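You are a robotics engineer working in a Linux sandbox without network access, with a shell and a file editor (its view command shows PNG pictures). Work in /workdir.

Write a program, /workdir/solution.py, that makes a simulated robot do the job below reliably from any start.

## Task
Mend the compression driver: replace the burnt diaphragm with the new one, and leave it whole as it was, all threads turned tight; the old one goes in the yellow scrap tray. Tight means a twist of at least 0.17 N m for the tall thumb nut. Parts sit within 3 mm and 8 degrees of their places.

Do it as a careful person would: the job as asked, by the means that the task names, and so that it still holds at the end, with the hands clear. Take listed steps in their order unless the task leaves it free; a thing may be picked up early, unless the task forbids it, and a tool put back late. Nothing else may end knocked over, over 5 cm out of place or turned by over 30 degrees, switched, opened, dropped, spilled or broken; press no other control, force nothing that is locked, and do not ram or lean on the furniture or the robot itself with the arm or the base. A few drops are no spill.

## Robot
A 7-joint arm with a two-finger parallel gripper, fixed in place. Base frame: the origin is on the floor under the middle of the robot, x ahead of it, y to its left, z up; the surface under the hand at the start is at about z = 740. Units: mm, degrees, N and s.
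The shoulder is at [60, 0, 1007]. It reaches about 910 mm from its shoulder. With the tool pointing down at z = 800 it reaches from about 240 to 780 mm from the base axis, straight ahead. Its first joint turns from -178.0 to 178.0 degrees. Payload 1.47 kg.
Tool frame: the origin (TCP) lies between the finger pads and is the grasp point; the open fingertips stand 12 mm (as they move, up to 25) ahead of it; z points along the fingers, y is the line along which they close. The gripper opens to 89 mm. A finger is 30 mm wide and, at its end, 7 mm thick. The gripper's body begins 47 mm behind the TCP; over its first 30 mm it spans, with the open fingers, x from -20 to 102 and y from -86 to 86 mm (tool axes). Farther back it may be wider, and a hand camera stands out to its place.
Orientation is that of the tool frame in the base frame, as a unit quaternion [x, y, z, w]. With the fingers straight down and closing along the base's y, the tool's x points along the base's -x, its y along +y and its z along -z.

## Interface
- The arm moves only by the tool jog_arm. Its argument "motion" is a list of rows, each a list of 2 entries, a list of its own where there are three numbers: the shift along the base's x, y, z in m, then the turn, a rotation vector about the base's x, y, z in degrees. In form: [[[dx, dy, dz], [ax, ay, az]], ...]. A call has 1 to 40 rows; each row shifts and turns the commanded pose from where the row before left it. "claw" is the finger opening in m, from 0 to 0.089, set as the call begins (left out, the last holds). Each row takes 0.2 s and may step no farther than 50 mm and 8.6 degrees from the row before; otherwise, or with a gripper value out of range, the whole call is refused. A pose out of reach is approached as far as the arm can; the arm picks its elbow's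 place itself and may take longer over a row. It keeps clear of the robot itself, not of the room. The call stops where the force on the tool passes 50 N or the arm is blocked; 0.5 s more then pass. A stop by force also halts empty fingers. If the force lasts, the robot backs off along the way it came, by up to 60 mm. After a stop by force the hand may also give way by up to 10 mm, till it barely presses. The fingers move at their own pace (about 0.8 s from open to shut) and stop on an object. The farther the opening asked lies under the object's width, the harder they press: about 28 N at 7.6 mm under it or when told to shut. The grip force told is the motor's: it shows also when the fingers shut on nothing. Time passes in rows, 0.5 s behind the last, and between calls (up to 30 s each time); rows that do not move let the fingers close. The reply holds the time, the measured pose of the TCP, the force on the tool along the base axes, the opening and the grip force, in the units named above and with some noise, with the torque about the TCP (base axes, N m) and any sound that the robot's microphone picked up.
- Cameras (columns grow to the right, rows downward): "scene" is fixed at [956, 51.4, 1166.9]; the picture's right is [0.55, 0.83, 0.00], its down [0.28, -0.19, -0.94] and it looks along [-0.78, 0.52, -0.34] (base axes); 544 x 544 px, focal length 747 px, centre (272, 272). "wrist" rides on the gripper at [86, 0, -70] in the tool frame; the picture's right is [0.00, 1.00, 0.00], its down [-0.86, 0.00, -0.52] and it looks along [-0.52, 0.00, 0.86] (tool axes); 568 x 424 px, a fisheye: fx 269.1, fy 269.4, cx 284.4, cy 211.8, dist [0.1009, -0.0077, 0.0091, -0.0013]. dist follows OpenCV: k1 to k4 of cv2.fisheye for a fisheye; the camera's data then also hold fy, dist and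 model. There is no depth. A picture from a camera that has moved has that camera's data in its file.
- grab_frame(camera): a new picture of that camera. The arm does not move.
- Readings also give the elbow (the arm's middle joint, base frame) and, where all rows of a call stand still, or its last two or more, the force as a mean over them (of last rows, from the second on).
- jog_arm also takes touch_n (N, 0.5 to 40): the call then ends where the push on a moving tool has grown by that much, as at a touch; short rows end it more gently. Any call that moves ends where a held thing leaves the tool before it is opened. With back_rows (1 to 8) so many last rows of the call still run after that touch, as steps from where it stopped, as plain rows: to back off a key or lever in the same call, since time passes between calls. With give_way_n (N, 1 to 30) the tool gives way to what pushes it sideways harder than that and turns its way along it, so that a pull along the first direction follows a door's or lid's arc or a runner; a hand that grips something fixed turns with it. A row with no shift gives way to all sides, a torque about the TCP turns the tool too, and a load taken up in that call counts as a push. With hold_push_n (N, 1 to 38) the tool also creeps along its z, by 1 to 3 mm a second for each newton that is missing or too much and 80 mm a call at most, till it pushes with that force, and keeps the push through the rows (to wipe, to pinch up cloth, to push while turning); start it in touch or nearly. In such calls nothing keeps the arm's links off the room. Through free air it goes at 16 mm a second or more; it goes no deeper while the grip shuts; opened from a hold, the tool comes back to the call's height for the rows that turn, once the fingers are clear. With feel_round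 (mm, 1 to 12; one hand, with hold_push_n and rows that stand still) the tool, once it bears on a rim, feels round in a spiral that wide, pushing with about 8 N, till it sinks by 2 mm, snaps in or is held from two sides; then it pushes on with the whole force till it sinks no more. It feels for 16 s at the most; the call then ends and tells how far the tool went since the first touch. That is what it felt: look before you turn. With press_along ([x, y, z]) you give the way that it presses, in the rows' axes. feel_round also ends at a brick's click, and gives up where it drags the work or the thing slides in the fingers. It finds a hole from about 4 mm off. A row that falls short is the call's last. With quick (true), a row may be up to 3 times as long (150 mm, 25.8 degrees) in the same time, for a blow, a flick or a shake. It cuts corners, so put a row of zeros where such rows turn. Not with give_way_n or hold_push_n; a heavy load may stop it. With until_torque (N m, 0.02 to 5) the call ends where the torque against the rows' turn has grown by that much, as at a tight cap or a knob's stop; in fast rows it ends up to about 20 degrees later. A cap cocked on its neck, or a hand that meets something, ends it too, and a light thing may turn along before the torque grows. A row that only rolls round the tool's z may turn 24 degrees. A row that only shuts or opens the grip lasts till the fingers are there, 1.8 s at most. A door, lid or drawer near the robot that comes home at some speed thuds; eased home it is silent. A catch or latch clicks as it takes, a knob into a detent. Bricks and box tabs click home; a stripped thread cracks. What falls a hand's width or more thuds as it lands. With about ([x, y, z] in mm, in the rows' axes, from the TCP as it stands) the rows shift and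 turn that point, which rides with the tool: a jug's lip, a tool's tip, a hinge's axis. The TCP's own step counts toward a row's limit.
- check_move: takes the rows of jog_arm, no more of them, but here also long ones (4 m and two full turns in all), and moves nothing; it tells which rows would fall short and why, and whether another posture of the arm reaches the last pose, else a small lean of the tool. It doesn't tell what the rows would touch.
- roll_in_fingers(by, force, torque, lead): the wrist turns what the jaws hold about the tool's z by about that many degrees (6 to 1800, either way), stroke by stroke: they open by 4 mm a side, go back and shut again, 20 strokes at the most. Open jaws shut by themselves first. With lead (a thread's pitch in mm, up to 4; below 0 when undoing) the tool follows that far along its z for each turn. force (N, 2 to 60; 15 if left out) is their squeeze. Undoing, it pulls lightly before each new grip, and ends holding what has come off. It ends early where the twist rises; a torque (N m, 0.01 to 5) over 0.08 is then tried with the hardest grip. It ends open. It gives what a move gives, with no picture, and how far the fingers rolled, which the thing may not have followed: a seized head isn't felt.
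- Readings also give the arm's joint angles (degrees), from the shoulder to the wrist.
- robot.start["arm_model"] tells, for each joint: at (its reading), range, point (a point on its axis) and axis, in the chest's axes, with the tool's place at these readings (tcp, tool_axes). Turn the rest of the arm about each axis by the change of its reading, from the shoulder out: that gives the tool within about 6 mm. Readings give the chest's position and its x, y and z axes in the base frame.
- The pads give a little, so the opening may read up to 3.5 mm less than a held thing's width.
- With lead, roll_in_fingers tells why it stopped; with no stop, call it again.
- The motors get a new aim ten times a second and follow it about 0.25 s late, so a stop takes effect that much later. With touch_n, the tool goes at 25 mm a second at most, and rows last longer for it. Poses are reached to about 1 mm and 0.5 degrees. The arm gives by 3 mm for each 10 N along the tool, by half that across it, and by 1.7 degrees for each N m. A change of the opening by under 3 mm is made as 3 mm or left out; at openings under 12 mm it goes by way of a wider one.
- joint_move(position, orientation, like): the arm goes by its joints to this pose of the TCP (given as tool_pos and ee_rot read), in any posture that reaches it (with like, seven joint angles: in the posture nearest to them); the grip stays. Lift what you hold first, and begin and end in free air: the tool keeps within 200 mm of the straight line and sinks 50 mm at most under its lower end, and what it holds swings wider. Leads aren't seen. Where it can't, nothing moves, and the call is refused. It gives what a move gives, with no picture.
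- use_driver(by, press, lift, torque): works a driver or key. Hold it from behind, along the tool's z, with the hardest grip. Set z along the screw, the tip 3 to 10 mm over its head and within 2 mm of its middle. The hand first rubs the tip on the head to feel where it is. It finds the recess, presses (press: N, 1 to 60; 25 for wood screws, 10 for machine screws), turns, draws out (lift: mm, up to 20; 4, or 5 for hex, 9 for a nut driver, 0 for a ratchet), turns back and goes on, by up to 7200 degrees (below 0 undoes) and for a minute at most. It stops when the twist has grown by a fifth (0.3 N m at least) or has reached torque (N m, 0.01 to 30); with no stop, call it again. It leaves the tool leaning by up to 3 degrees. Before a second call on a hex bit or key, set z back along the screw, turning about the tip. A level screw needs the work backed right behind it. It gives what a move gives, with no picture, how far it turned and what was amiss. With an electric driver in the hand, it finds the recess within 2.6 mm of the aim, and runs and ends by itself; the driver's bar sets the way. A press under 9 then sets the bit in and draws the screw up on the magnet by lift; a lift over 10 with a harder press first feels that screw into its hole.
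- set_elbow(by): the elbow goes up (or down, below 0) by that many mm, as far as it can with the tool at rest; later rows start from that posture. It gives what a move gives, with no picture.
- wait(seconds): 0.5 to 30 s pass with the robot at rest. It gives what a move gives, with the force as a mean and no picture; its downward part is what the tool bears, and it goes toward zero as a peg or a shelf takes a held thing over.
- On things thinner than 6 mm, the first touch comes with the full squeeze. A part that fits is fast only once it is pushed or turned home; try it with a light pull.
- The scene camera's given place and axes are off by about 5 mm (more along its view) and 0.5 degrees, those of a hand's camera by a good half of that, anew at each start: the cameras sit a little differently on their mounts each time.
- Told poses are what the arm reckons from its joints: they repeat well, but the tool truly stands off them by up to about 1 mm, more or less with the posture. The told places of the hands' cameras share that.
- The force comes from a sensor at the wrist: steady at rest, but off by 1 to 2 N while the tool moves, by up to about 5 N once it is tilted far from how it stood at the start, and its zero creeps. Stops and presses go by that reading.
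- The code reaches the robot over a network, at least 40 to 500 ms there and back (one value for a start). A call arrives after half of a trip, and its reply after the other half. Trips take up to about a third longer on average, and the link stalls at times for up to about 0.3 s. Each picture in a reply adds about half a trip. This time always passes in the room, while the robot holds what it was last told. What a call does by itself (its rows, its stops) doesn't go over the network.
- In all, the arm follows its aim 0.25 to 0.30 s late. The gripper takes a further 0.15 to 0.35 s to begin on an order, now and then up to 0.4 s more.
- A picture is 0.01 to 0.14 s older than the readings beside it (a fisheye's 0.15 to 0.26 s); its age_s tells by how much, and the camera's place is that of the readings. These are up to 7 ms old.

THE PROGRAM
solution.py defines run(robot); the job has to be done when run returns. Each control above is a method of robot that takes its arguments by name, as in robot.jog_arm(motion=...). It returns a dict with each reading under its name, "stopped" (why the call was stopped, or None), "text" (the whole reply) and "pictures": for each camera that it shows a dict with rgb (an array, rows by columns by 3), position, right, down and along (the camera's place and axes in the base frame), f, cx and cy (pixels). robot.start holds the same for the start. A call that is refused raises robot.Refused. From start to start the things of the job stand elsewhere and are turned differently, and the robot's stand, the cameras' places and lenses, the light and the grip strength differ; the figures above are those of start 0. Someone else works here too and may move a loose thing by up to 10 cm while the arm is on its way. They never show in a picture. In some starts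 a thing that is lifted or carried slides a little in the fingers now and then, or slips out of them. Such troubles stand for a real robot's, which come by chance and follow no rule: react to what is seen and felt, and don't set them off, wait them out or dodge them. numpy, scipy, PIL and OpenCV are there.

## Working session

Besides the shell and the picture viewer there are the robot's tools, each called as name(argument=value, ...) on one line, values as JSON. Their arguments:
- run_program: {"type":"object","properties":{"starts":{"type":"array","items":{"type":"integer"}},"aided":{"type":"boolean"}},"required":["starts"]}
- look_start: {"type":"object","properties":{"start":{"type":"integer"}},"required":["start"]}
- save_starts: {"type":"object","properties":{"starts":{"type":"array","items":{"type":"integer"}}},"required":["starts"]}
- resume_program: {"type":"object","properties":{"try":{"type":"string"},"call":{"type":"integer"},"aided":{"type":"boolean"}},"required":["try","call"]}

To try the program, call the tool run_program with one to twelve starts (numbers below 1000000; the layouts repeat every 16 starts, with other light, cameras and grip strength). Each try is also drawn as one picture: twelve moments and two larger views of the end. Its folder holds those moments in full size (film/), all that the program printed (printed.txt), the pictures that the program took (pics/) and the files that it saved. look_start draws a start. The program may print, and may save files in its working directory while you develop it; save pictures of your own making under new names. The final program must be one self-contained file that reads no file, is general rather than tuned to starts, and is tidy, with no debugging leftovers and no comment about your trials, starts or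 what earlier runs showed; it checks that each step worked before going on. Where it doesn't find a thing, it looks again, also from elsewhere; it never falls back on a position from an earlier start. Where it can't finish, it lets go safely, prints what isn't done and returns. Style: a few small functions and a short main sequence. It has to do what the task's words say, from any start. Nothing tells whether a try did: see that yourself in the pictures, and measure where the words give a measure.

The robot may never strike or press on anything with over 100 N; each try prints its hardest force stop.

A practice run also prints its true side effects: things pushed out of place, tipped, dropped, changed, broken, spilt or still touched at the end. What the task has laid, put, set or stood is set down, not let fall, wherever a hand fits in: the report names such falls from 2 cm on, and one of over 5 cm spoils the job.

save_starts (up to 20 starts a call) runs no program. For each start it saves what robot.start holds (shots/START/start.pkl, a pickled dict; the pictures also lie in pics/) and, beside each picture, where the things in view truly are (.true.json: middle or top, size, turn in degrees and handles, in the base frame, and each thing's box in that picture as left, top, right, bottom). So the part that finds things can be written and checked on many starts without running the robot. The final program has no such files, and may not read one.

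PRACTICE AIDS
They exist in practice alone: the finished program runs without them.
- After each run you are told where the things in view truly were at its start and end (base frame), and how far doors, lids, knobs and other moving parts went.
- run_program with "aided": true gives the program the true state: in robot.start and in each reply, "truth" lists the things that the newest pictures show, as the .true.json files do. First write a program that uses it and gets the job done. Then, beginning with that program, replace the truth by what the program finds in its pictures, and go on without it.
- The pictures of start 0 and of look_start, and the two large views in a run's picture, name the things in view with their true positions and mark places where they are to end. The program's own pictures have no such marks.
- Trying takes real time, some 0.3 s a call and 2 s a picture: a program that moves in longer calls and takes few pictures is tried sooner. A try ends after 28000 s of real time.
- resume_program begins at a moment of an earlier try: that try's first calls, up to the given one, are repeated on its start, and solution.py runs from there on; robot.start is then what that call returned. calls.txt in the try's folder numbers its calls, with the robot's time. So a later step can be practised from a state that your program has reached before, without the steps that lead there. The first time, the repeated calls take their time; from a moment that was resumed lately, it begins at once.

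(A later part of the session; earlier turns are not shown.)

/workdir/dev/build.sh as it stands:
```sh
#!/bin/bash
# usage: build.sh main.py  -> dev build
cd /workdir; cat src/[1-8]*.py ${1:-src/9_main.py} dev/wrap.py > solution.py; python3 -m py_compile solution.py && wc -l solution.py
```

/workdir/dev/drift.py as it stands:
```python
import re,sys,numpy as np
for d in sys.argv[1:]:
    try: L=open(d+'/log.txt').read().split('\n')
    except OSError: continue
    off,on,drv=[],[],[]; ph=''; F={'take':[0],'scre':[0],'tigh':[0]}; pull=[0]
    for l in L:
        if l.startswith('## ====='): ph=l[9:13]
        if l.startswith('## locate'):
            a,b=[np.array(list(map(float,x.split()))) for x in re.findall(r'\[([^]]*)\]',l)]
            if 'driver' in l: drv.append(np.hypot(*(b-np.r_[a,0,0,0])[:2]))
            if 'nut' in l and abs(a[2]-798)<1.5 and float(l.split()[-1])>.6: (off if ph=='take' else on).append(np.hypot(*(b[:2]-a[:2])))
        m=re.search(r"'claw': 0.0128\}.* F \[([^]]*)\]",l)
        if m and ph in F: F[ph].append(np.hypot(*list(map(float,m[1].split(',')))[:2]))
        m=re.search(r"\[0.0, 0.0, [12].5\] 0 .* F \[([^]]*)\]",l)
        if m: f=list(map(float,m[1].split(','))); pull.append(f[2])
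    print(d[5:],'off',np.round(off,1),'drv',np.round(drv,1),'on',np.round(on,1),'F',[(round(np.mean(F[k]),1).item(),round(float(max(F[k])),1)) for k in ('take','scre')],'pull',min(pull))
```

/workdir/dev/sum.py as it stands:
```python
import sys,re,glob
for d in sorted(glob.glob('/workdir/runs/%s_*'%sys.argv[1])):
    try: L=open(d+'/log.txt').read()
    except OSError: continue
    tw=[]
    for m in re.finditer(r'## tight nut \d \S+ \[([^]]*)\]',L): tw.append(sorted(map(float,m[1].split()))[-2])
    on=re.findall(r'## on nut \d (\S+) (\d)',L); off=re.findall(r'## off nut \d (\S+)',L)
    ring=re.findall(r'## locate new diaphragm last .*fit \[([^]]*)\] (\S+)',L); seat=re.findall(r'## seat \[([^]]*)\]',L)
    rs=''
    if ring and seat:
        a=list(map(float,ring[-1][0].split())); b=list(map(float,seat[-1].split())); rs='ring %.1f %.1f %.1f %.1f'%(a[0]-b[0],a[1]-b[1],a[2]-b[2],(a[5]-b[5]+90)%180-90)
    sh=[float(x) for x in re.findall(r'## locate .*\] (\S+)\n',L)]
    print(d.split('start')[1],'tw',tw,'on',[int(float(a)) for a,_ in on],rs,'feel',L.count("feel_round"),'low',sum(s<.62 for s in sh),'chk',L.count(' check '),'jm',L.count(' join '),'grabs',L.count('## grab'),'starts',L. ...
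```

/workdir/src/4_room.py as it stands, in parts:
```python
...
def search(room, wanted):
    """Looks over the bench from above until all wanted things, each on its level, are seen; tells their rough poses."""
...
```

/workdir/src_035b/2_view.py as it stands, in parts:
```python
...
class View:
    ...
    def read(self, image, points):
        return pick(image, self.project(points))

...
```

run_program(starts=[172,176,170,158,179,4], aided=true)

```text
start 172: the program ran to its end; ended at 2077 s after 1027 calls; force stops 0; side effects: none; picture: runs/037_start172/film.png
truly, at the start (base frame, mm): compression driver middle [233.0, 604.0, 773.0], turned 18.0 degrees; new diaphragm middle [124.0, 466.0, 748.0], turned 180.0 degrees; driver cover middle [233.0, 604.0, 809.0], turned 18.0 degrees; tall thumb nut middle [212.0, 563.0, 819.0], turned 18.0 degrees; tall thumb nut middle [275.0, 583.0, 819.0], turned 18.0 degrees; tall thumb nut middle [255.0, 646.0, 819.0], turned 18.0 degrees; tall thumb nut middle [192.0, 626.0, 819.0], turned 18.0 degrees; yellow scrap tray top [405.0, 472.0, 744.0], turned 0.0 degrees; leaflet middle [-85.0, 622.0, 873.0], turned 0.0 degrees
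truly, at the end (base frame, mm): compression driver middle [233.0, 604.0, 773.0], turned 19.0 degrees; driver cover middle [233.0, 605.0, 809.0], turned 19.0 degrees; tall thumb nut middle [212.0, 563.0, 819.0], turned 142.0 degrees; tall thumb nut middle [275.0, 584.0, 819.0], turned 124.0 degrees; tall thumb nut middle [254.0, 646.0, 819.0], turned -38.0 degrees; tall thumb nut middle [191.0, 625.0, 819.0], turned -35.0 degrees; burnt diaphragm middle [401.0, 476.0, 752.0], turned -30.0 degrees; yellow scrap tray top [405.0, 472.0, 744.0], turned 0.0 degrees; leaflet middle [-85.0, 622.0, 873.0], turned 0.0 degrees; scrap tray middle [405.0, 472.0, 754.0], turned 0.0 degrees
truly, parts that move: way bar (green end pushed in: it drives in; red: o slides from -5 (shut) to 5 (open) mm: 5 at the start, 5 to 5 on the way, 5 at the end; electric cross screwdriver shaft turns from 0 (shut) to 360 (open) degrees: -0 at the start, -0 to -0 on the way, -0 at the end
the cover slipped from the fingers
nut 1 is tight at 0.24 N m
nut 3 is tight at 0.26 N m
nut 2 is tight at 0.24 N m
nut 4 is tight at 0.27 N m
the driver is mended

start 176: the program ran to its end; ended at 1830 s after 912 calls; force stops 0; side effects: none; picture: runs/037_start176/film.png
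truly, at the start (base frame, mm): compression driver middle [331.0, 519.0, 773.0], turned -48.0 degrees; new diaphragm middle [144.0, 495.0, 748.0], turned 69.0 degrees; driver cover middle [331.0, 519.0, 809.0], turned -48.0 degrees; tall thumb nut middle [285.0, 522.0, 819.0], turned -48.0 degrees; tall thumb nut middle [329.0, 473.0, 819.0], turned -48.0 degrees; tall thumb nut middle [378.0, 517.0, 819.0], turned -48.0 degrees; tall thumb nut middle [334.0, 566.0, 819.0], turned -48.0 degrees; yellow scrap tray top [505.0, 472.0, 744.0], turned 0.0 degrees; leaflet middle [12.0, 649.0, 873.0], turned 0.0 degrees
truly, at the end (base frame, mm): compression driver middle [334.0, 517.0, 773.0], turned -50.0 degrees; driver cover middle [335.0, 517.0, 809.0], turned -50.0 degrees; tall thumb nut middle [288.0, 522.0, 819.0], turned 178.0 degrees; tall thumb nut middle [330.0, 471.0, 819.0], turned 165.0 degrees; tall thumb nut middle [381.0, 513.0, 819.0], turned 57.0 degrees; tall thumb nut middle [339.0, 564.0, 819.0], turned 156.0 degrees; burnt diaphragm middle [501.0, 476.0, 752.0], turned -120.0 degrees; yellow scrap tray top [505.0, 472.0, 744.0], turned 0.0 degrees; scrap tray middle [505.0, 472.0, 754.0], turned 0.0 degrees; leaflet middle [12.0, 649.0, 873.0], turned 0.0 degrees
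truly, parts that move: electric cross screwdriver shaft turns from 0 (shut) to 360 (open) degrees: -0 at the start, -0 to -0 on the way, -0 at the end; way bar (green end pushed in: it drives in; red: o slides from -5 (shut) to 5 (open) mm: 5 at the start, 5 to 5 on the way, 5 at the end
nut 1 is tight at 0.25 N m
nut 3 is tight at 0.27 N m
nut 2 is tight at 0.26 N m
nut 4 is tight at 0.32 N m
the driver is mended

start 170: the program ran to its end; ended at 1942 s after 973 calls; force stops 0; side effects: none; picture: runs/037_start170/film.png
truly, at the start (base frame, mm): compression driver middle [376.0, 569.0, 773.0], turned -11.0 degrees; new diaphragm middle [174.0, 297.0, 748.0], turned -142.0 degrees; driver cover middle [376.0, 569.0, 809.0], turned -11.0 degrees; tall thumb nut middle [337.0, 544.0, 819.0], turned -11.0 degrees; tall thumb nut middle [402.0, 531.0, 819.0], turned -11.0 degrees; tall thumb nut middle [415.0, 595.0, 819.0], turned -11.0 degrees; tall thumb nut middle [350.0, 608.0, 819.0], turned -11.0 degrees; yellow scrap tray top [505.0, 422.0, 744.0], turned 0.0 degrees
truly, at the end (base frame, mm): compression driver middle [376.0, 569.0, 773.0], turned -13.0 degrees; driver cover middle [376.0, 569.0, 809.0], turned -12.0 degrees; tall thumb nut middle [336.0, 544.0, 819.0], turned -153.0 degrees; tall thumb nut middle [401.0, 530.0, 819.0], turned 86.0 degrees; tall thumb nut middle [416.0, 594.0, 819.0], turned -90.0 degrees; tall thumb nut middle [351.0, 609.0, 819.0], turned -38.0 degrees; burnt diaphragm middle [501.0, 426.0, 752.0], turned -115.0 degrees; yellow scrap tray top [505.0, 422.0, 744.0], turned 0.0 degrees; scrap tray middle [505.0, 422.0, 754.0], turned 0.0 degrees; leaflet middle [-20.0, 582.0,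 873.0], turned 4.0 degrees
the nut slipped from the fingers
nut 1 is tight at 0.25 N m
nut 3 is tight at 0.27 N m
nut 2 is tight at 0.27 N m
nut 4 is tight at 0.24 N m
the driver is mended

start 158: the program ran to its end; ended at 1851 s after 964 calls; force stops 0; side effects: none; picture: runs/037_start158/film.png
truly, at the start (base frame, mm): compression driver middle [318.0, 463.0, 773.0], turned -22.0 degrees; new diaphragm middle [58.0, 314.0, 748.0], turned 34.0 degrees; driver cover middle [318.0, 463.0, 809.0], turned -22.0 degrees; tall thumb nut middle [275.0, 444.0, 819.0], turned -22.0 degrees; tall thumb nut middle [336.0, 420.0, 819.0], turned -22.0 degrees; tall thumb nut middle [360.0, 481.0, 819.0], turned -22.0 degrees; tall thumb nut middle [299.0, 506.0, 819.0], turned -22.0 degrees; yellow scrap tray top [505.0, 422.0, 744.0], turned 0.0 degrees
truly, at the end (base frame, mm): compression driver middle [319.0, 461.0, 773.0], turned -24.0 degrees; driver cover middle [320.0, 462.0, 809.0], turned -24.0 degrees; tall thumb nut middle [276.0, 445.0, 819.0], turned -163.0 degrees; tall thumb nut middle [336.0, 418.0, 819.0], turned 89.0 degrees; tall thumb nut middle [363.0, 478.0, 819.0], turned 86.0 degrees; tall thumb nut middle [303.0, 505.0, 819.0], turned -154.0 degrees; burnt diaphragm middle [501.0, 426.0, 752.0], turned 65.0 degrees; yellow scrap tray top [505.0, 422.0, 744.0], turned 0.0 degrees; scrap tray middle [505.0, 422.0, 754.0], turned 0.0 degrees; leaflet middle [8.0, 557.0, 873.0], turned 1.0 degrees
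truly, parts that move: electric cross screwdriver shaft turns from 0 (shut) to 360 (open) degrees: -0 at the start, -0 to -0 on the way, -0 at the end; way bar (green end pushed in: it drives in; red: o slides from -5 (shut) to 5 (open) mm: 5 at the start, 5 to 5 on the way, 5 at the end
nut 1 is tight at 0.27 N m
nut 3 is tight at 0.25 N m
nut 2 is tight at 0.26 N m
nut 4 is tight at 0.27 N m
the driver is mended

start 179: the program ran to its end; ended at 2023 s after 962 calls; force stops 0; side effects: none; picture: runs/037_start179/film.png
truly, at the start (base frame, mm): compression driver middle [315.0, -311.0, 773.0], turned -82.0 degrees; new diaphragm middle [381.0, 13.0, 754.0], turned -179.0 degrees; driver cover middle [315.0, -311.0, 809.0], turned -82.0 degrees; tall thumb nut middle [278.0, -283.0, 819.0], turned -82.0 degrees; tall thumb nut middle [288.0, -348.0, 819.0], turned -82.0 degrees; tall thumb nut middle [353.0, -339.0, 819.0], turned -82.0 degrees; tall thumb nut middle [343.0, -273.0, 819.0], turned -82.0 degrees; yellow scrap tray top [511.0, -261.0, 744.0], turned 176.0 degrees; leaflet middle [534.0, 41.0, 873.0], turned -88.0 degrees; scrap tray middle [511.0, -261.0, 754.0], turned 176.0 degrees
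truly, at the end (base frame, mm): compression driver middle [316.0, -309.0, 773.0], turned -80.0 degrees; driver cover middle [316.0, -309.0, 809.0], turned -80.0 degrees; tall thumb nut middle [277.0, -282.0, 819.0], turned 134.0 degrees; tall thumb nut middle [289.0, -348.0, 819.0], turned 147.0 degrees; tall thumb nut middle [354.0, -337.0, 819.0], turned 133.0 degrees; tall thumb nut middle [343.0, -271.0, 819.0], turned 128.0 degrees; burnt diaphragm middle [506.0, -264.0, 752.0], turned -80.0 degrees; yellow scrap tray top [511.0, -261.0, 744.0], turned 176.0 degrees; scrap tray middle [511.0, -261.0, 754.0], turned 176.0 degrees; leaflet middle [534.0, 41.0, 873.0], turned -88.0 degrees
nut 1 is tight at 0.24 N m
nut 3 is tight at 0.27 N m
nut 2 is tight at 0.24 N m
nut 4 is tight at 0.24 N m
the driver is mended

start 4: the program ran to its end; ended at 2026 s after 965 calls; force stops 0; side effects: none; picture: runs/037_start4/film.png
truly, at the start (base frame, mm): compression driver middle [187.0, 662.0, 773.0], turned -7.0 degrees; new diaphragm middle [-13.0, 496.0, 754.0], turned 107.0 degrees; driver cover middle [187.0, 662.0, 809.0], turned -7.0 degrees; tall thumb nut middle [151.0, 634.0, 819.0], turned -7.0 degrees; tall thumb nut middle [216.0, 626.0, 819.0], turned -7.0 degrees; tall thumb nut middle [224.0, 691.0, 819.0], turned -7.0 degrees; tall thumb nut middle [159.0, 699.0, 819.0], turned -7.0 degrees; yellow scrap tray top [405.0, 572.0, 744.0], turned 0.0 degrees; scrap tray middle [405.0, 572.0, 754.0], turned 0.0 degrees
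truly, at the end (base frame, mm): compression driver middle [188.0, 662.0, 773.0], turned -6.0 degrees; driver cover middle [188.0, 663.0, 809.0], turned -6.0 degrees; tall thumb nut middle [151.0, 633.0, 819.0], turned 138.0 degrees; tall thumb nut middle [217.0, 626.0, 819.0], turned 103.0 degrees; tall thumb nut middle [224.0, 691.0, 819.0], turned -149.0 degrees; tall thumb nut middle [158.0, 699.0, 819.0], turned 39.0 degrees; burnt diaphragm middle [402.0, 574.0, 752.0], turned 65.0 degrees; yellow scrap tray top [405.0, 572.0, 744.0], turned 0.0 degrees; leaflet middle [-115.0, 743.0, 873.0], turned 0.0 degrees; scrap tray middle [405.0, 572.0, 754.0], turned 0.0 degrees
truly, parts that move: way bar (green end pushed in: it drives in; red: o slides from -5 (shut) to 5 (open) mm: 5 at the start, 5 to 5 on the way, 5 at the end; electric cross screwdriver shaft turns from 0 (shut) to 360 (open) degrees: -0 at the start, -0 to -0 on the way, -0 at the end
nut 1 is tight at 0.27 N m
nut 3 is tight at 0.29 N m
nut 2 is tight at 0.25 N m
nut 4 is tight at 0.29 N m
the driver is mended
```

```bash
cd /workdir && python3 dev/sum.py 037 | cut -c1-200; python3 dev/drift.py runs/037_* | cut -c1-200; python3 - <<'E'
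import re,glob,numpy as np
for d in sorted(glob.glob('/workdir/runs/037_*')):
    L=open(d+'/log.txt').read().split('\n'); out=[]
    for i,l in enumerate(L):
        if 'feel_round' in l:
            j=next(k for k in range(i,i+20) if L[k].startswith('## approach') or 'left the tool' in L[k])
            F=lambda s:np.linalg.norm(eval(re.search(r'F (\[[^]]*\])',s)[1])[:2]).round(0)
            dt=float(l.split()[1])-float(next(x for x in L[i-1::-1] if ' jog_' in x).split()[1])
            if L[j].startswith('##'):
                a=re.match(r'## approach (.*) \[(.*)\]',L[j]); out.append('%s %.0fs F%.0f>%.0f z%.1f'%(a[1][:5],dt,F(L[i+1]),F(L[j-1]),float(a[2].split()[2])))
            else: out.append('slip')
    print(d[-3:],' | '.join(out))
E
awk '/===== take off nut 4/,/===== take off nut 3/' runs/037_start172/log.txt | grep "0.0338" | sed 's/.*F \(\[[^]]*\]\).*/\1/' | tr '\n' ' ' | cut -c1-700
```

```text
158 tw [0.27, 0.25, 0.26, 0.27] on [2120, 2123, 2122, 2113] ring -0.4 0.5 0.1 -0.3 feel 8 low 1 chk 0 jm 0 grabs 8 starts 4 snd 0
170 tw [0.25, 0.27, 0.27, 0.24] on [2110, 2120, 2123, 2120] ring -0.1 -0.5 -0.0 0.2 feel 6 low 0 chk 0 jm 0 grabs 8 starts 4 snd 0
172 tw [0.24, 0.26, 0.24, 0.27] on [2119, 2116, 2125, 2119] ring 0.1 -0.5 0.7 0.0 feel 7 low 1 chk 0 jm 0 grabs 9 starts 4 snd 0
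176 tw [0.25, 0.27, 0.26, 0.32] on [2117, 2116, 2112, 2121] ring -0.4 -0.6 0.2 0.3 feel 9 low 0 chk 0 jm 0 grabs 8 starts 4 snd 0
179 tw [0.24, 0.27, 0.24, 0.24] on [2120, 2124, 2131, 2120] ring -0.1 0.5 0.4 -0.1 feel 9 low 0 chk 0 jm 0 grabs 8 starts 4 snd 0
4 tw [0.27, 0.29, 0.25, 0.29] on [2115, 2118, 2131, 2110] ring 0.2 -0.4 0.5 -0.1 feel 8 low 0 chk 0 jm 0 grabs 8 starts 4 snd 0
037_start158 off [0.2 0.3 0.1 0.2] drv [0.2] on [0.6 0.7 0.3 0.9] F [(1.3, 3.7), (1.6, 3.8)] pull -7.69
037_start170 off [0.2 0.4 0.2 0.2] drv [0.2] on [1.3 1.6 0.7 0.4] F [(1.1, 3.6), (1.0, 5.7)] pull -7.51
037_start172 off [0.1 0.  0.2 0.6] drv [0.3] on [0.5 0.1 0.7 1.3] F [(1.1, 5.7), (1.0, 4.9)] pull -8.84
037_start176 off [0.3 0.3 0.1 0.2] drv [0.2] on [0.1 0.7 0.3 0.7] F [(1.3, 4.4), (1.2, 3.0)] pull -8.12
037_start179 off [0.1 0.1 0.2 0.3] drv [0.2] on [0.7 0.6 0.9 0.3] F [(1.2, 3.6), (2.1, 4.6)] pull -5.38
037_start4 off [0.  0.2 0.2 0.2] drv [0.2] on [1.  0.8 0.3 0.8] F [(1.5, 8.2), (0.9, 4.2)] pull -8.69
158 nut 1 4s F0>0 z-0.3 | nut 4 17s F5>1 z1.1 | nut 3 4s F1>1 z0.6 | cover 5s F1>1 z1.2 | nut 3 17s F6>2 z-1.4 | nut 4 17s F8>2 z-0.2 | nut 2 6s F2>1 z-0.3 | nut 1 4s F1>1 z0.1
170 nut 2 17s F8>1 z-0.3 | new d 11s F1>1 z1.7 | cover 17s F3>2 z0.6 | nut 3 4s F0>0 z0.6 | nut 4 5s F1>1 z-0.4 | nut 1 7s F0>0 z0.1
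172 nut 1 17s F0>1 z-1.2 | nut 4 7s F0>0 z-0.3 | nut 3 17s F1>1 z-0.9 | new d 6s F1>1 z0.1 | nut 3 6s F1>1 z0.2 | nut 4 3s F1>1 z0.3 | nut 2 8s F1>1 z-0.4
176 nut 1 3s F0>0 z0.7 | nut 4 17s F1>2 z-0.3 | nut 3 17s F2>0 z0.3 | new d 7s F2>2 z1.1 | cover 4s F0>0 z-0.0 | nut 3 17s F3>2 z-0.5 | nut 4 8s F1>1 z0.3 | nut 2 8s F1>1 z0.6 | nut 1 7s F1>1 z0.3
179 nut 1 17s F4>1 z0.4 | nut 2 4s F1>1 z0.3 | nut 3 5s F0>0 z-0.0 | new d 5s F1>1 z0.7 | cover 4s F1>1 z1.3 | nut 3 6s F2>2 z-0.4 | nut 4 10s F2>2 z-0.4 | nut 2 6s F1>1 z0.1 | nut 1 7s F2>2 z0.5
rt4 nut 1 5s F0>0 z0.3 | nut 2 3s F0>0 z0.4 | nut 4 17s F2>1 z-1.2 | new d 8s F1>1 z1.2 | cover 17s F6>2 z0.5 | nut 3 8s F2>1 z-0.1 | nut 4 6s F2>2 z-0.0 | nut 1 7s F1>1 z0.4
[-0.3, -0.1, 0.7] [0.2, 0.2, 0.9] [0.1, -0.5, 0.5] [-0.2, 0.0, 0.5] [-0.3, -0.2, 0.4] [-0.2, 0.3, 0.7] [-0.3, 0.1, 0.5] [-0.3, 0.0, 0.5] [0.2, -0.1, 0.8] [0.5, 0.6, 0.3] [-0.1, 0.5, -0.2] [-0.2, 0.2, 0.5] [0.3, -0.4, 0.6] [0.1, -0.3, 0.0] [0.1, -0.2, 0.5] [0.0, -0.2, 0.4] [0.3, -0.1, 0.5] [0.2, 0.2, 0.9] [0.4, -0.3, 0.4] 
```

```bash
cd /workdir && dev/build.sh && rm -rf src_035b && cp -r src src_038
```

```text
1621 solution.py
```

run_program(starts=[181,182,183,184,185,186,187,188,189,190,191,192])

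```text
start 181: the program ran to its end; ended at 1779 s after 826 calls; force stops 0; side effects: none; picture: runs/038_start181/film.png
truly, at the start (base frame, mm): compression driver middle [213.0, 492.0, 773.0], turned -8.0 degrees; new diaphragm middle [29.0, 507.0, 755.0], turned -130.0 degrees; driver cover middle [213.0, 492.0, 809.0], turned -8.0 degrees; tall thumb nut middle [176.0, 464.0, 819.0], turned -8.0 degrees; tall thumb nut middle [241.0, 455.0, 819.0], turned -8.0 degrees; tall thumb nut middle [251.0, 520.0, 819.0], turned -8.0 degrees; tall thumb nut middle [185.0, 529.0, 819.0], turned -8.0 degrees; yellow scrap tray top [340.0, 649.0, 744.0], turned 82.0 degrees
truly, at the end (base frame, mm): compression driver middle [214.0, 492.0, 773.0], turned -8.0 degrees; driver cover middle [214.0, 492.0, 809.0], turned -9.0 degrees; tall thumb nut middle [176.0, 464.0, 819.0], turned -146.0 degrees; tall thumb nut middle [241.0, 455.0, 819.0], turned -155.0 degrees; tall thumb nut middle [251.0, 520.0, 819.0], turned 98.0 degrees; tall thumb nut middle [186.0, 529.0, 819.0], turned -149.0 degrees; burnt diaphragm middle [338.0, 652.0, 752.0], turned 139.0 degrees; yellow scrap tray top [340.0, 649.0, 744.0], turned 82.0 degrees; scrap tray middle [340.0, 649.0, 754.0], turned 82.0 degrees; leaflet middle [-19.0, 720.0, 873.0], turned 2.0 degrees
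nut 1 is tight at 0.25 N m
nut 3 is tight at 0.25 N m
nut 2 is tight at 0.30 N m
nut 4 is tight at 0.25 N m
the driver is mended

start 182: the program ran to its end; ended at 1990 s after 899 calls; force stops 0; side effects: none; picture: runs/038_start182/film.png
truly, at the start (base frame, mm): compression driver middle [212.0, 504.0, 773.0], turned 14.0 degrees; new diaphragm middle [70.0, 416.0, 748.0], turned -148.0 degrees; driver cover middle [212.0, 504.0, 809.0], turned 14.0 degrees; tall thumb nut middle [188.0, 464.0, 819.0], turned 14.0 degrees; tall thumb nut middle [252.0, 480.0, 819.0], turned 14.0 degrees; tall thumb nut middle [236.0, 544.0, 819.0], turned 14.0 degrees; tall thumb nut middle [172.0, 528.0, 819.0], turned 14.0 degrees; yellow scrap tray top [405.0, 522.0, 744.0], turned 0.0 degrees; leaflet middle [-100.0, 634.0, 873.0], turned -8.0 degrees
truly, at the end (base frame, mm): compression driver middle [212.0, 504.0, 773.0], turned 14.0 degrees; driver cover middle [213.0, 504.0, 809.0], turned 14.0 degrees; tall thumb nut middle [188.0, 464.0, 819.0], turned 113.0 degrees; tall thumb nut middle [252.0, 480.0, 819.0], turned 131.0 degrees; tall thumb nut middle [236.0, 544.0, 819.0], turned -114.0 degrees; tall thumb nut middle [172.0, 528.0, 819.0], turned 102.0 degrees; burnt diaphragm middle [402.0, 524.0, 752.0], turned 0.0 degrees; yellow scrap tray top [405.0, 522.0, 744.0], turned 0.0 degrees; scrap tray middle [405.0, 522.0, 754.0], turned 0.0 degrees; leaflet middle [-100.0, 634.0, 873.0], turned -8.0 degrees
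truly, parts that move: way bar (green end pushed in: it drives in; red: o slides from -5 (shut) to 5 (open) mm: 5 at the start, 5 to 5 on the way, 5 at the end; electric cross screwdriver shaft turns from 0 (shut) to 360 (open) degrees: -0 at the start, -0 to -0 on the way, -0 at the end
the nut slipped from the fingers
the nut slipped from the fingers
nut 1 is tight at 0.26 N m
nut 3 is tight at 0.26 N m
nut 2 is tight at 0.28 N m
nut 4 is tight at 0.28 N m
the driver is mended

start 183: the program ran to its end; ended at 1907 s after 885 calls; force stops 0; side effects: none; picture: runs/038_start183/film.png
truly, at the start (base frame, mm): compression driver middle [220.0, 564.0, 773.0], turned -18.0 degrees; new diaphragm middle [-55.0, 374.0, 753.0], turned 0.0 degrees; driver cover middle [220.0, 564.0, 809.0], turned -18.0 degrees; tall thumb nut middle [178.0, 543.0, 819.0], turned -18.0 degrees; tall thumb nut middle [241.0, 522.0, 819.0], turned -18.0 degrees; tall thumb nut middle [261.0, 585.0, 819.0], turned -18.0 degrees; tall thumb nut middle [199.0, 606.0, 819.0], turned -18.0 degrees; yellow scrap tray top [405.0, 472.0, 744.0], turned 0.0 degrees; leaflet middle [-119.0, 590.0, 873.0], turned 0.0 degrees; electric cross screwdriver middle [-467.0, 349.0, 899.0], turned 0.0 degrees; way bar (green end pushed in: it drives in; red: o middle [-467.0, 344.0, 848.0], slid to 5.0 (shut -5.0, open 5.0)
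truly, at the end (base frame, mm): compression driver middle [220.0, 564.0, 773.0], turned -18.0 degrees; driver cover middle [220.0, 564.0, 809.0], turned -18.0 degrees; tall thumb nut middle [179.0, 543.0, 819.0], turned 104.0 degrees; tall thumb nut middle [241.0, 522.0, 819.0], turned 95.0 degrees; tall thumb nut middle [262.0, 585.0, 819.0], turned 77.0 degrees; tall thumb nut middle [199.0, 606.0, 819.0], turned 102.0 degrees; burnt diaphragm middle [402.0, 475.0, 752.0], turned -35.0 degrees; yellow scrap tray top [405.0, 472.0, 744.0], turned 0.0 degrees; scrap tray middle [405.0, 472.0, 754.0], turned 0.0 degrees; leaflet middle [-119.0, 590.0, 873.0], turned 0.0 degrees
truly, parts that move: way bar (green end pushed in: it drives in; red: o slides from -5 (shut) to 5 (open) mm: 5 at the start, 5 to 5 on the way, 5 at the end; electric cross screwdriver shaft turns from 0 (shut) to 360 (open) degrees: -0 at the start, -0 to -0 on the way, -0 at the end
nut 1 is tight at 0.28 N m
nut 3 is tight at 0.25 N m
nut 2 is tight at 0.24 N m
nut 4 is tight at 0.29 N m
the driver is mended

start 184: the program ran to its end; ended at 1943 s after 937 calls; force stops 0; side effects: none; picture: runs/038_start184/film.png
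truly, at the start (base frame, mm): compression driver middle [330.0, -279.0, 773.0], turned -80.0 degrees; new diaphragm middle [347.0, -19.0, 754.0], turned 133.0 degrees; driver cover middle [330.0, -279.0, 809.0], turned -80.0 degrees; tall thumb nut middle [292.0, -252.0, 819.0], turned -80.0 degrees; tall thumb nut middle [303.0, -317.0, 819.0], turned -80.0 degrees; tall thumb nut middle [368.0, -306.0, 819.0], turned -80.0 degrees; tall thumb nut middle [357.0, -241.0, 819.0], turned -80.0 degrees; yellow scrap tray top [372.0, -455.0, 744.0], turned -90.0 degrees; leaflet middle [508.0, 37.0, 873.0], turned -89.0 degrees
truly, at the end (base frame, mm): compression driver middle [330.0, -279.0, 773.0], turned -80.0 degrees; driver cover middle [329.0, -278.0, 809.0], turned -80.0 degrees; tall thumb nut middle [292.0, -251.0, 819.0], turned 134.0 degrees; tall thumb nut middle [303.0, -317.0, 819.0], turned 176.0 degrees; tall thumb nut middle [368.0, -306.0, 819.0], turned 17.0 degrees; tall thumb nut middle [357.0, -241.0, 819.0], turned 162.0 degrees; burnt diaphragm middle [374.0, -450.0, 752.0], turned -115.0 degrees; yellow scrap tray top [372.0, -455.0, 744.0], turned -90.0 degrees; scrap tray middle [372.0, -455.0, 754.0], turned -90.0 degrees; leaflet middle [508.0, 37.0, 873.0], turned -89.0 degrees
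the nut slipped from the fingers
the nut slipped from the fingers
nut 1 is tight at 0.26 N m
nut 3 is tight at 0.26 N m
nut 2 is tight at 0.25 N m
nut 4 is tight at 0.26 N m
the driver is mended

start 185: the program ran to its end; ended at 2009 s after 865 calls; force stops 0; side effects: none; picture: runs/038_start185/film.png
truly, at the start (base frame, mm): compression driver middle [316.0, 471.0, 773.0], turned -30.0 degrees; new diaphragm middle [49.0, 494.0, 752.0], turned -133.0 degrees; driver cover middle [316.0, 471.0, 809.0], turned -30.0 degrees; tall thumb nut middle [271.0, 459.0, 819.0], turned -30.0 degrees; tall thumb nut middle [328.0, 426.0, 819.0], turned -30.0 degrees; tall thumb nut middle [361.0, 483.0, 819.0], turned -30.0 degrees; tall thumb nut middle [304.0, 516.0, 819.0], turned -30.0 degrees; yellow scrap tray top [505.0, 472.0, 744.0], turned 0.0 degrees
truly, at the end (base frame, mm): compression driver middle [316.0, 471.0, 773.0], turned -29.0 degrees; driver cover middle [317.0, 472.0, 809.0], turned -29.0 degrees; tall thumb nut middle [272.0, 459.0, 819.0], turned -173.0 degrees; tall thumb nut middle [329.0, 426.0, 819.0], turned -177.0 degrees; tall thumb nut middle [361.0, 484.0, 819.0], turned -168.0 degrees; tall thumb nut middle [304.0, 516.0, 819.0], turned -176.0 degrees; burnt diaphragm middle [502.0, 476.0, 752.0], turned -36.0 degrees; yellow scrap tray top [505.0, 472.0, 744.0], turned 0.0 degrees; scrap tray middle [505.0, 472.0, 754.0], turned 0.0 degrees; leaflet middle [-15.0, 643.0, 873.0], turned 0.0 degrees
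nut 1 is tight at 0.27 N m
nut 3 is tight at 0.25 N m
nut 2 is tight at 0.25 N m
nut 4 is tight at 0.29 N m
the driver is mended

start 186: the program ran to its end; ended at 1933 s after 936 calls; force stops 0; side effects: none; picture: runs/038_start186/film.png
truly, at the start (base frame, mm): compression driver middle [376.0, 569.0, 773.0], turned -11.0 degrees; new diaphragm middle [174.0, 297.0, 748.0], turned -142.0 degrees; driver cover middle [376.0, 569.0, 809.0], turned -11.0 degrees; tall thumb nut middle [337.0, 544.0, 819.0], turned -11.0 degrees; tall thumb nut middle [402.0, 531.0, 819.0], turned -11.0 degrees; tall thumb nut middle [415.0, 595.0, 819.0], turned -11.0 degrees; tall thumb nut middle [350.0, 608.0, 819.0], turned -11.0 degrees; yellow scrap tray top [505.0, 422.0, 744.0], turned 0.0 degrees
truly, at the end (base frame, mm): compression driver middle [376.0, 569.0, 773.0], turned -11.0 degrees; driver cover middle [376.0, 569.0, 809.0], turned -10.0 degrees; tall thumb nut middle [337.0, 543.0, 819.0], turned -167.0 degrees; tall thumb nut middle [402.0, 531.0, 819.0], turned 97.0 degrees; tall thumb nut middle [415.0, 595.0, 819.0], turned -83.0 degrees; tall thumb nut middle [350.0, 608.0, 819.0], turned -34.0 degrees; burnt diaphragm middle [500.0, 424.0, 752.0], turned -115.0 degrees; yellow scrap tray top [505.0, 422.0, 744.0], turned 0.0 degrees; scrap tray middle [505.0, 422.0, 754.0], turned 0.0 degrees; leaflet middle [-20.0, 582.0, 873.0], turned 4.0 degrees
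nut 1 is tight at 0.25 N m
nut 3 is tight at 0.26 N m
nut 2 is tight at 0.26 N m
nut 4 is tight at 0.25 N m
the driver is mended

start 187: the program ran to its end; ended at 1939 s after 893 calls; force stops 0; side effects: none; picture: runs/038_start187/film.png
truly, at the start (base frame, mm): compression driver middle [293.0, 479.0, 773.0], turned -20.0 degrees; new diaphragm middle [157.0, 416.0, 748.0], turned -92.0 degrees; driver cover middle [293.0, 479.0, 809.0], turned -20.0 degrees; tall thumb nut middle [251.0, 459.0, 819.0], turned -20.0 degrees; tall thumb nut middle [313.0, 436.0, 819.0], turned -20.0 degrees; tall thumb nut middle [336.0, 498.0, 819.0], turned -20.0 degrees; tall thumb nut middle [274.0, 521.0, 819.0], turned -20.0 degrees; yellow scrap tray top [505.0, 422.0, 744.0], turned 0.0 degrees; leaflet middle [-12.0, 595.0, 873.0], turned 1.0 degrees; scrap tray middle [505.0, 422.0, 754.0], turned 0.0 degrees
truly, at the end (base frame, mm): compression driver middle [293.0, 478.0, 773.0], turned -20.0 degrees; driver cover middle [293.0, 478.0, 809.0], turned -20.0 degrees; tall thumb nut middle [251.0, 459.0, 819.0], turned -158.0 degrees; tall thumb nut middle [313.0, 436.0, 819.0], turned 84.0 degrees; tall thumb nut middle [336.0, 497.0, 819.0], turned -163.0 degrees; tall thumb nut middle [274.0, 520.0, 819.0], turned 150.0 degrees; burnt diaphragm middle [509.0, 425.0, 752.0], turned 65.0 degrees; yellow scrap tray top [505.0, 422.0, 744.0], turned 0.0 degrees; leaflet middle [-12.0, 595.0, 873.0], turned 1.0 degrees; scrap tray middle [505.0, 422.0, 754.0], turned 0.0 degrees
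truly, parts that move: way bar (green end pushed in: it drives in; red: o slides from -5 (shut) to 5 (open) mm: 5 at the start, 5 to 5 on the way, 5 at the end; electric cross screwdriver shaft turns from 0 (shut) to 360 (open) degrees: -0 at the start, -0 to -0 on the way, -0 at the end
nut 1 is tight at 0.27 N m
nut 3 is tight at 0.31 N m
nut 2 is tight at 0.24 N m
nut 4 is tight at 0.24 N m
the driver is mended

start 188: the program ran to its end; ended at 2171 s after 974 calls; force stops 0; side effects: none; picture: runs/038_start188/film.png
truly, at the start (base frame, mm): compression driver middle [233.0, 604.0, 773.0], turned 18.0 degrees; new diaphragm middle [124.0, 466.0, 748.0], turned 180.0 degrees; driver cover middle [233.0, 604.0, 809.0], turned 18.0 degrees; tall thumb nut middle [212.0, 563.0, 819.0], turned 18.0 degrees; tall thumb nut middle [275.0, 583.0, 819.0], turned 18.0 degrees; tall thumb nut middle [255.0, 646.0, 819.0], turned 18.0 degrees; tall thumb nut middle [192.0, 626.0, 819.0], turned 18.0 degrees; yellow scrap tray top [405.0, 472.0, 744.0], turned 0.0 degrees; scrap tray middle [405.0, 472.0, 754.0], turned 0.0 degrees
truly, at the end (base frame, mm): compression driver middle [233.0, 604.0, 773.0], turned 18.0 degrees; driver cover middle [233.0, 604.0, 809.0], turned 19.0 degrees; tall thumb nut middle [212.0, 562.0, 819.0], turned -170.0 degrees; tall thumb nut middle [274.0, 583.0, 819.0], turned 128.0 degrees; tall thumb nut middle [254.0, 646.0, 819.0], turned 36.0 degrees; tall thumb nut middle [191.0, 625.0, 819.0], turned -50.0 degrees; burnt diaphragm middle [401.0, 475.0, 752.0], turned -25.0 degrees; yellow scrap tray top [405.0, 472.0, 744.0], turned 0.0 degrees; leaflet middle [-85.0, 622.0, 873.0], turned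 0.0 degrees; scrap tray middle [405.0, 472.0, 754.0], turned 0.0 degrees
truly, parts that move: way bar (green end pushed in: it drives in; red: o slides from -5 (shut) to 5 (open) mm: 5 at the start, 5 to 5 on the way, 5 at the end; electric cross screwdriver shaft turns from 0 (shut) to 360 (open) degrees: -0 at the start, -0 to -0 on the way, -0 at the end
nut 1 is tight at 0.24 N m
nut 3 is tight at 0.26 N m
nut 2 is tight at 0.24 N m
nut 4 is tight at 0.26 N m
the driver is mended

start 189: the program ran to its end; ended at 1680 s after 899 calls; force stops 0; side effects: none; picture: runs/038_start189/film.png
truly, at the start (base frame, mm): compression driver middle [191.0, 402.0, 773.0], turned 47.0 degrees; new diaphragm middle [314.0, 578.0, 748.0], turned -3.0 degrees; driver cover middle [191.0, 402.0, 809.0], turned 47.0 degrees; tall thumb nut middle [193.0, 355.0, 819.0], turned 47.0 degrees; tall thumb nut middle [238.0, 404.0, 819.0], turned 47.0 degrees; tall thumb nut middle [190.0, 449.0, 819.0], turned 47.0 degrees; tall thumb nut middle [145.0, 400.0, 819.0], turned 47.0 degrees; yellow scrap tray top [455.0, 472.0, 744.0], turned 0.0 degrees; scrap tray middle [455.0, 472.0, 754.0], turned 0.0 degrees
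truly, at the end (base frame, mm): compression driver middle [191.0, 401.0, 773.0], turned 46.0 degrees; driver cover middle [192.0, 402.0, 809.0], turned 46.0 degrees; tall thumb nut middle [192.0, 355.0, 819.0], turned -97.0 degrees; tall thumb nut middle [238.0, 402.0, 819.0], turned -94.0 degrees; tall thumb nut middle [190.0, 448.0, 819.0], turned -82.0 degrees; tall thumb nut middle [145.0, 400.0, 819.0], turned -89.0 degrees; burnt diaphragm middle [452.0, 475.0, 752.0], turned 141.0 degrees; yellow scrap tray top [455.0, 472.0, 744.0], turned 0.0 degrees; leaflet middle [-19.0, 609.0, 873.0], turned -2.0 degrees; scrap tray middle [455.0, 472.0, 754.0], turned 0.0 degrees
nut 1 is tight at 0.25 N m
nut 3 is tight at 0.25 N m
nut 2 is tight at 0.24 N m
nut 4 is tight at 0.25 N m
the driver is mended

start 190: the program ran to its end; ended at 1825 s after 909 calls; force stops 0; side effects: none; picture: runs/038_start190/film.png
truly, at the start (base frame, mm): compression driver middle [318.0, 463.0, 773.0], turned -22.0 degrees; new diaphragm middle [58.0, 314.0, 748.0], turned 34.0 degrees; driver cover middle [318.0, 463.0, 809.0], turned -22.0 degrees; tall thumb nut middle [275.0, 444.0, 819.0], turned -22.0 degrees; tall thumb nut middle [336.0, 420.0, 819.0], turned -22.0 degrees; tall thumb nut middle [360.0, 481.0, 819.0], turned -22.0 degrees; tall thumb nut middle [299.0, 506.0, 819.0], turned -22.0 degrees; yellow scrap tray top [505.0, 422.0, 744.0], turned 0.0 degrees; scrap tray middle [505.0, 422.0, 754.0], turned 0.0 degrees
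truly, at the end (base frame, mm): compression driver middle [318.0, 462.0, 773.0], turned -22.0 degrees; driver cover middle [318.0, 461.0, 809.0], turned -22.0 degrees; tall thumb nut middle [275.0, 444.0, 819.0], turned 98.0 degrees; tall thumb nut middle [336.0, 419.0, 819.0], turned 84.0 degrees; tall thumb nut middle [361.0, 480.0, 819.0], turned 85.0 degrees; tall thumb nut middle [300.0, 505.0, 819.0], turned -149.0 degrees; burnt diaphragm middle [501.0, 426.0, 752.0], turned -24.0 degrees; yellow scrap tray top [505.0, 422.0, 744.0], turned 0.0 degrees; scrap tray middle [505.0, 422.0, 754.0], turned 0.0 degrees; leaflet middle [8.0, 557.0, 873.0], turned 1.0 degrees
truly, parts that move: way bar (green end pushed in: it drives in; red: o slides from -5 (shut) to 5 (open) mm: 5 at the start, 5 to 5 on the way, 5 at the end; electric cross screwdriver shaft turns from 0 (shut) to 360 (open) degrees: -0 at the start, -0 to -0 on the way, -0 at the end
nut 1 is tight at 0.27 N m
nut 3 is tight at 0.27 N m
nut 2 is tight at 0.25 N m
nut 4 is tight at 0.30 N m
the driver is mended

start 191: the program ran to its end; ended at 2007 s after 1360 calls; force stops 0; side effects: none; picture: runs/038_start191/film.png
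truly, at the start (base frame, mm): compression driver middle [221.0, 462.0, 773.0], turned 53.0 degrees; new diaphragm middle [-36.0, 431.0, 748.0], turned -22.0 degrees; driver cover middle [221.0, 462.0, 809.0], turned 53.0 degrees; tall thumb nut middle [228.0, 416.0, 819.0], turned 53.0 degrees; tall thumb nut middle [268.0, 469.0, 819.0], turned 53.0 degrees; tall thumb nut middle [215.0, 508.0, 819.0], turned 53.0 degrees; tall thumb nut middle [175.0, 455.0, 819.0], turned 53.0 degrees; yellow scrap tray top [405.0, 422.0, 744.0], turned 0.0 degrees; scrap tray middle [405.0, 422.0, 754.0], turned 0.0 degrees; nylon clamp washer middle [725.0, 335.0, 744.0], turned -180.0 degrees; brass thumb nut middle [725.0, 260.0, 747.0], turned -180.0 degrees; small copper coil middle [725.0, 420.0, 750.0], turned -180.0 degrees
truly, at the end (base frame, mm): compression driver middle [221.0, 462.0, 773.0], turned 53.0 degrees; driver cover middle [222.0, 463.0, 809.0], turned 53.0 degrees; tall thumb nut middle [228.0, 416.0, 819.0], turned -72.0 degrees; tall thumb nut middle [267.0, 469.0, 819.0], turned 166.0 degrees; tall thumb nut middle [215.0, 509.0, 819.0], turned -108.0 degrees; tall thumb nut middle [175.0, 456.0, 819.0], turned -85.0 degrees; burnt diaphragm middle [400.0, 427.0, 752.0], turned 0.0 degrees; yellow scrap tray top [405.0, 422.0, 744.0], turned 0.0 degrees; scrap tray middle [405.0, 422.0, 754.0], turned 0.0 degrees; leaflet middle [-101.0, 588.0, 873.0], turned 1.0 degrees
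truly, parts that move: way bar (green end pushed in: it drives in; red: o slides from -5 (shut) to 5 (open) mm: 5 at the start, 5 to 5 on the way, 5 at the end; electric cross screwdriver shaft turns from 0 (shut) to 360 (open) degrees: -0 at the start, -0 to -0 on the way, -0 at the end
nut 1 is tight at 0.24 N m
nut 3 is tight at 0.26 N m
nut 2 is tight at 0.26 N m
nut 4 is tight at 0.27 N m
the driver is mended

start 192: the program ran to its end; ended at 1739 s after 893 calls; force stops 0; side effects: none; picture: runs/038_start192/film.png
truly, at the start (base frame, mm): compression driver middle [332.0, 519.0, 773.0], turned -48.0 degrees; new diaphragm middle [144.0, 495.0, 748.0], turned 69.0 degrees; driver cover middle [332.0, 519.0, 809.0], turned -48.0 degrees; tall thumb nut middle [285.0, 521.0, 819.0], turned -48.0 degrees; tall thumb nut middle [329.0, 472.0, 819.0], turned -48.0 degrees; tall thumb nut middle [378.0, 516.0, 819.0], turned -48.0 degrees; tall thumb nut middle [334.0, 566.0, 819.0], turned -48.0 degrees; yellow scrap tray top [505.0, 472.0, 744.0], turned 0.0 degrees; leaflet middle [12.0, 649.0, 873.0], turned 0.0 degrees
truly, at the end (base frame, mm): compression driver middle [332.0, 519.0, 773.0], turned -49.0 degrees; driver cover middle [332.0, 519.0, 809.0], turned -48.0 degrees; tall thumb nut middle [285.0, 522.0, 819.0], turned 178.0 degrees; tall thumb nut middle [329.0, 472.0, 819.0], turned 171.0 degrees; tall thumb nut middle [378.0, 516.0, 819.0], turned 64.0 degrees; tall thumb nut middle [335.0, 566.0, 819.0], turned 164.0 degrees; burnt diaphragm middle [502.0, 474.0, 752.0], turned -119.0 degrees; yellow scrap tray top [505.0, 472.0, 744.0], turned 0.0 degrees; scrap tray middle [505.0, 472.0, 754.0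], turned 0.0 degrees; leaflet middle [12.0, 649.0, 873.0], turned 0.0 degrees
truly, parts that move: way bar (green end pushed in: it drives in; red: o slides from -5 (shut) to 5 (open) mm: 5 at the start, 5 to 5 on the way, 5 at the end; electric cross screwdriver shaft turns from 0 (shut) to 360 (open) degrees: -0 at the start, -0 to -0 on the way, -0 at the end
nut 1 is tight at 0.26 N m
nut 3 is tight at 0.25 N m
nut 2 is tight at 0.32 N m
nut 4 is tight at 0.25 N m
the driver is mended
```

```bash
cd /workdir && python3 dev/sum.py 038 | head -80 && cat dev/final.sh && wc -l src/*
```

```text
181 tw [0.25, 0.25, 0.3, 0.25] on [2130, 2118, 2117, 2119] ring -0.5 -0.1 0.2 -0.4 feel 0 low 0 chk 0 jm 0 grabs 8 starts 4 snd 0
182 tw [0.26, 0.26, 0.28, 0.28] on [2127, 2116, 2106, 2122] ring 0.1 -0.3 0.2 -0.6 feel 0 low 0 chk 0 jm 0 grabs 10 starts 4 snd 0
183 tw [0.28, 0.25, 0.24, 0.29] on [2126, 2119, 2111, 2120] ring -0.4 -0.0 0.3 0.4 feel 0 low 0 chk 0 jm 0 grabs 8 starts 4 snd 0
184 tw [0.26, 0.26, 0.25, 0.26] on [2114, 2120, 2111, 2112] ring 0.8 0.3 0.3 -0.3 feel 0 low 2 chk 0 jm 0 grabs 10 starts 4 snd 0
185 tw [0.27, 0.25, 0.25, 0.29] on [2117, 2122, 2122, 2123] ring -0.0 -0.3 0.6 -0.7 feel 0 low 0 chk 0 jm 0 grabs 8 starts 4 snd 0
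186 tw [0.25, 0.26, 0.26, 0.25] on [2115, 2119, 2117, 2152] ring -0.1 0.1 0.6 0.4 feel 0 low 0 chk 0 jm 0 grabs 8 starts 4 snd 0
187 tw [0.27, 0.31, 0.24, 0.24] on [2115, 2115, 2121, 2115] ring -0.2 -0.5 -0.1 0.4 feel 0 low 0 chk 0 jm 0 grabs 8 starts 4 snd 0
188 tw [0.24, 0.26, 0.24, 0.26] on [2113, 2112, 2128, 2117] ring 0.6 0.0 0.4 -0.1 feel 0 low 0 chk 0 jm 0 grabs 8 starts 4 snd 0
189 tw [0.25, 0.25, 0.24, 0.25] on [2115, 2121, 2110, 2105] ring 0.3 -0.2 0.2 -0.1 feel 0 low 0 chk 0 jm 0 grabs 8 starts 4 snd 0
190 tw [0.27, 0.27, 0.25, 0.3] on [2134, 2111, 2132, 2118] ring -0.4 -0.3 0.4 0.3 feel 0 low 0 chk 0 jm 0 grabs 8 starts 4 snd 0
191 tw [0.24, 0.26, 0.26, 0.27] on [2114, 2135, 2141, 2123] ring 0.2 0.0 0.2 -0.2 feel 1 low 0 chk 456 jm 0 grabs 8 starts 4 snd 0
192 tw [0.26, 0.25, 0.32, 0.25] on [2123, 2115, 2117, 2116] ring -0.6 -0.0 0.3 0.7 feel 0 low 0 chk 0 jm 0 grabs 8 starts 4 snd 0
#!/bin/bash
# tidy build: no LOG lines, no wrapper
cd /workdir; cat src/[1-9]*.py | grep -v -E '^\s*LOG\(' > ${1:-solution.py}; python3 -m py_compile ${1:-solution.py} && wc -l ${1:-solution.py}; grep -n -E 'LOG|save\(|traceback' ${1:-solution.py}
  118 src/1_head.py
  280 src/2_view.py
  153 src/3_arm.py
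  391 src/4_room.py
  354 src/5_parts.py
  163 src/6_nuts.py
   78 src/7_fallen.py
   40 src/9_main.py
 1577 total
```

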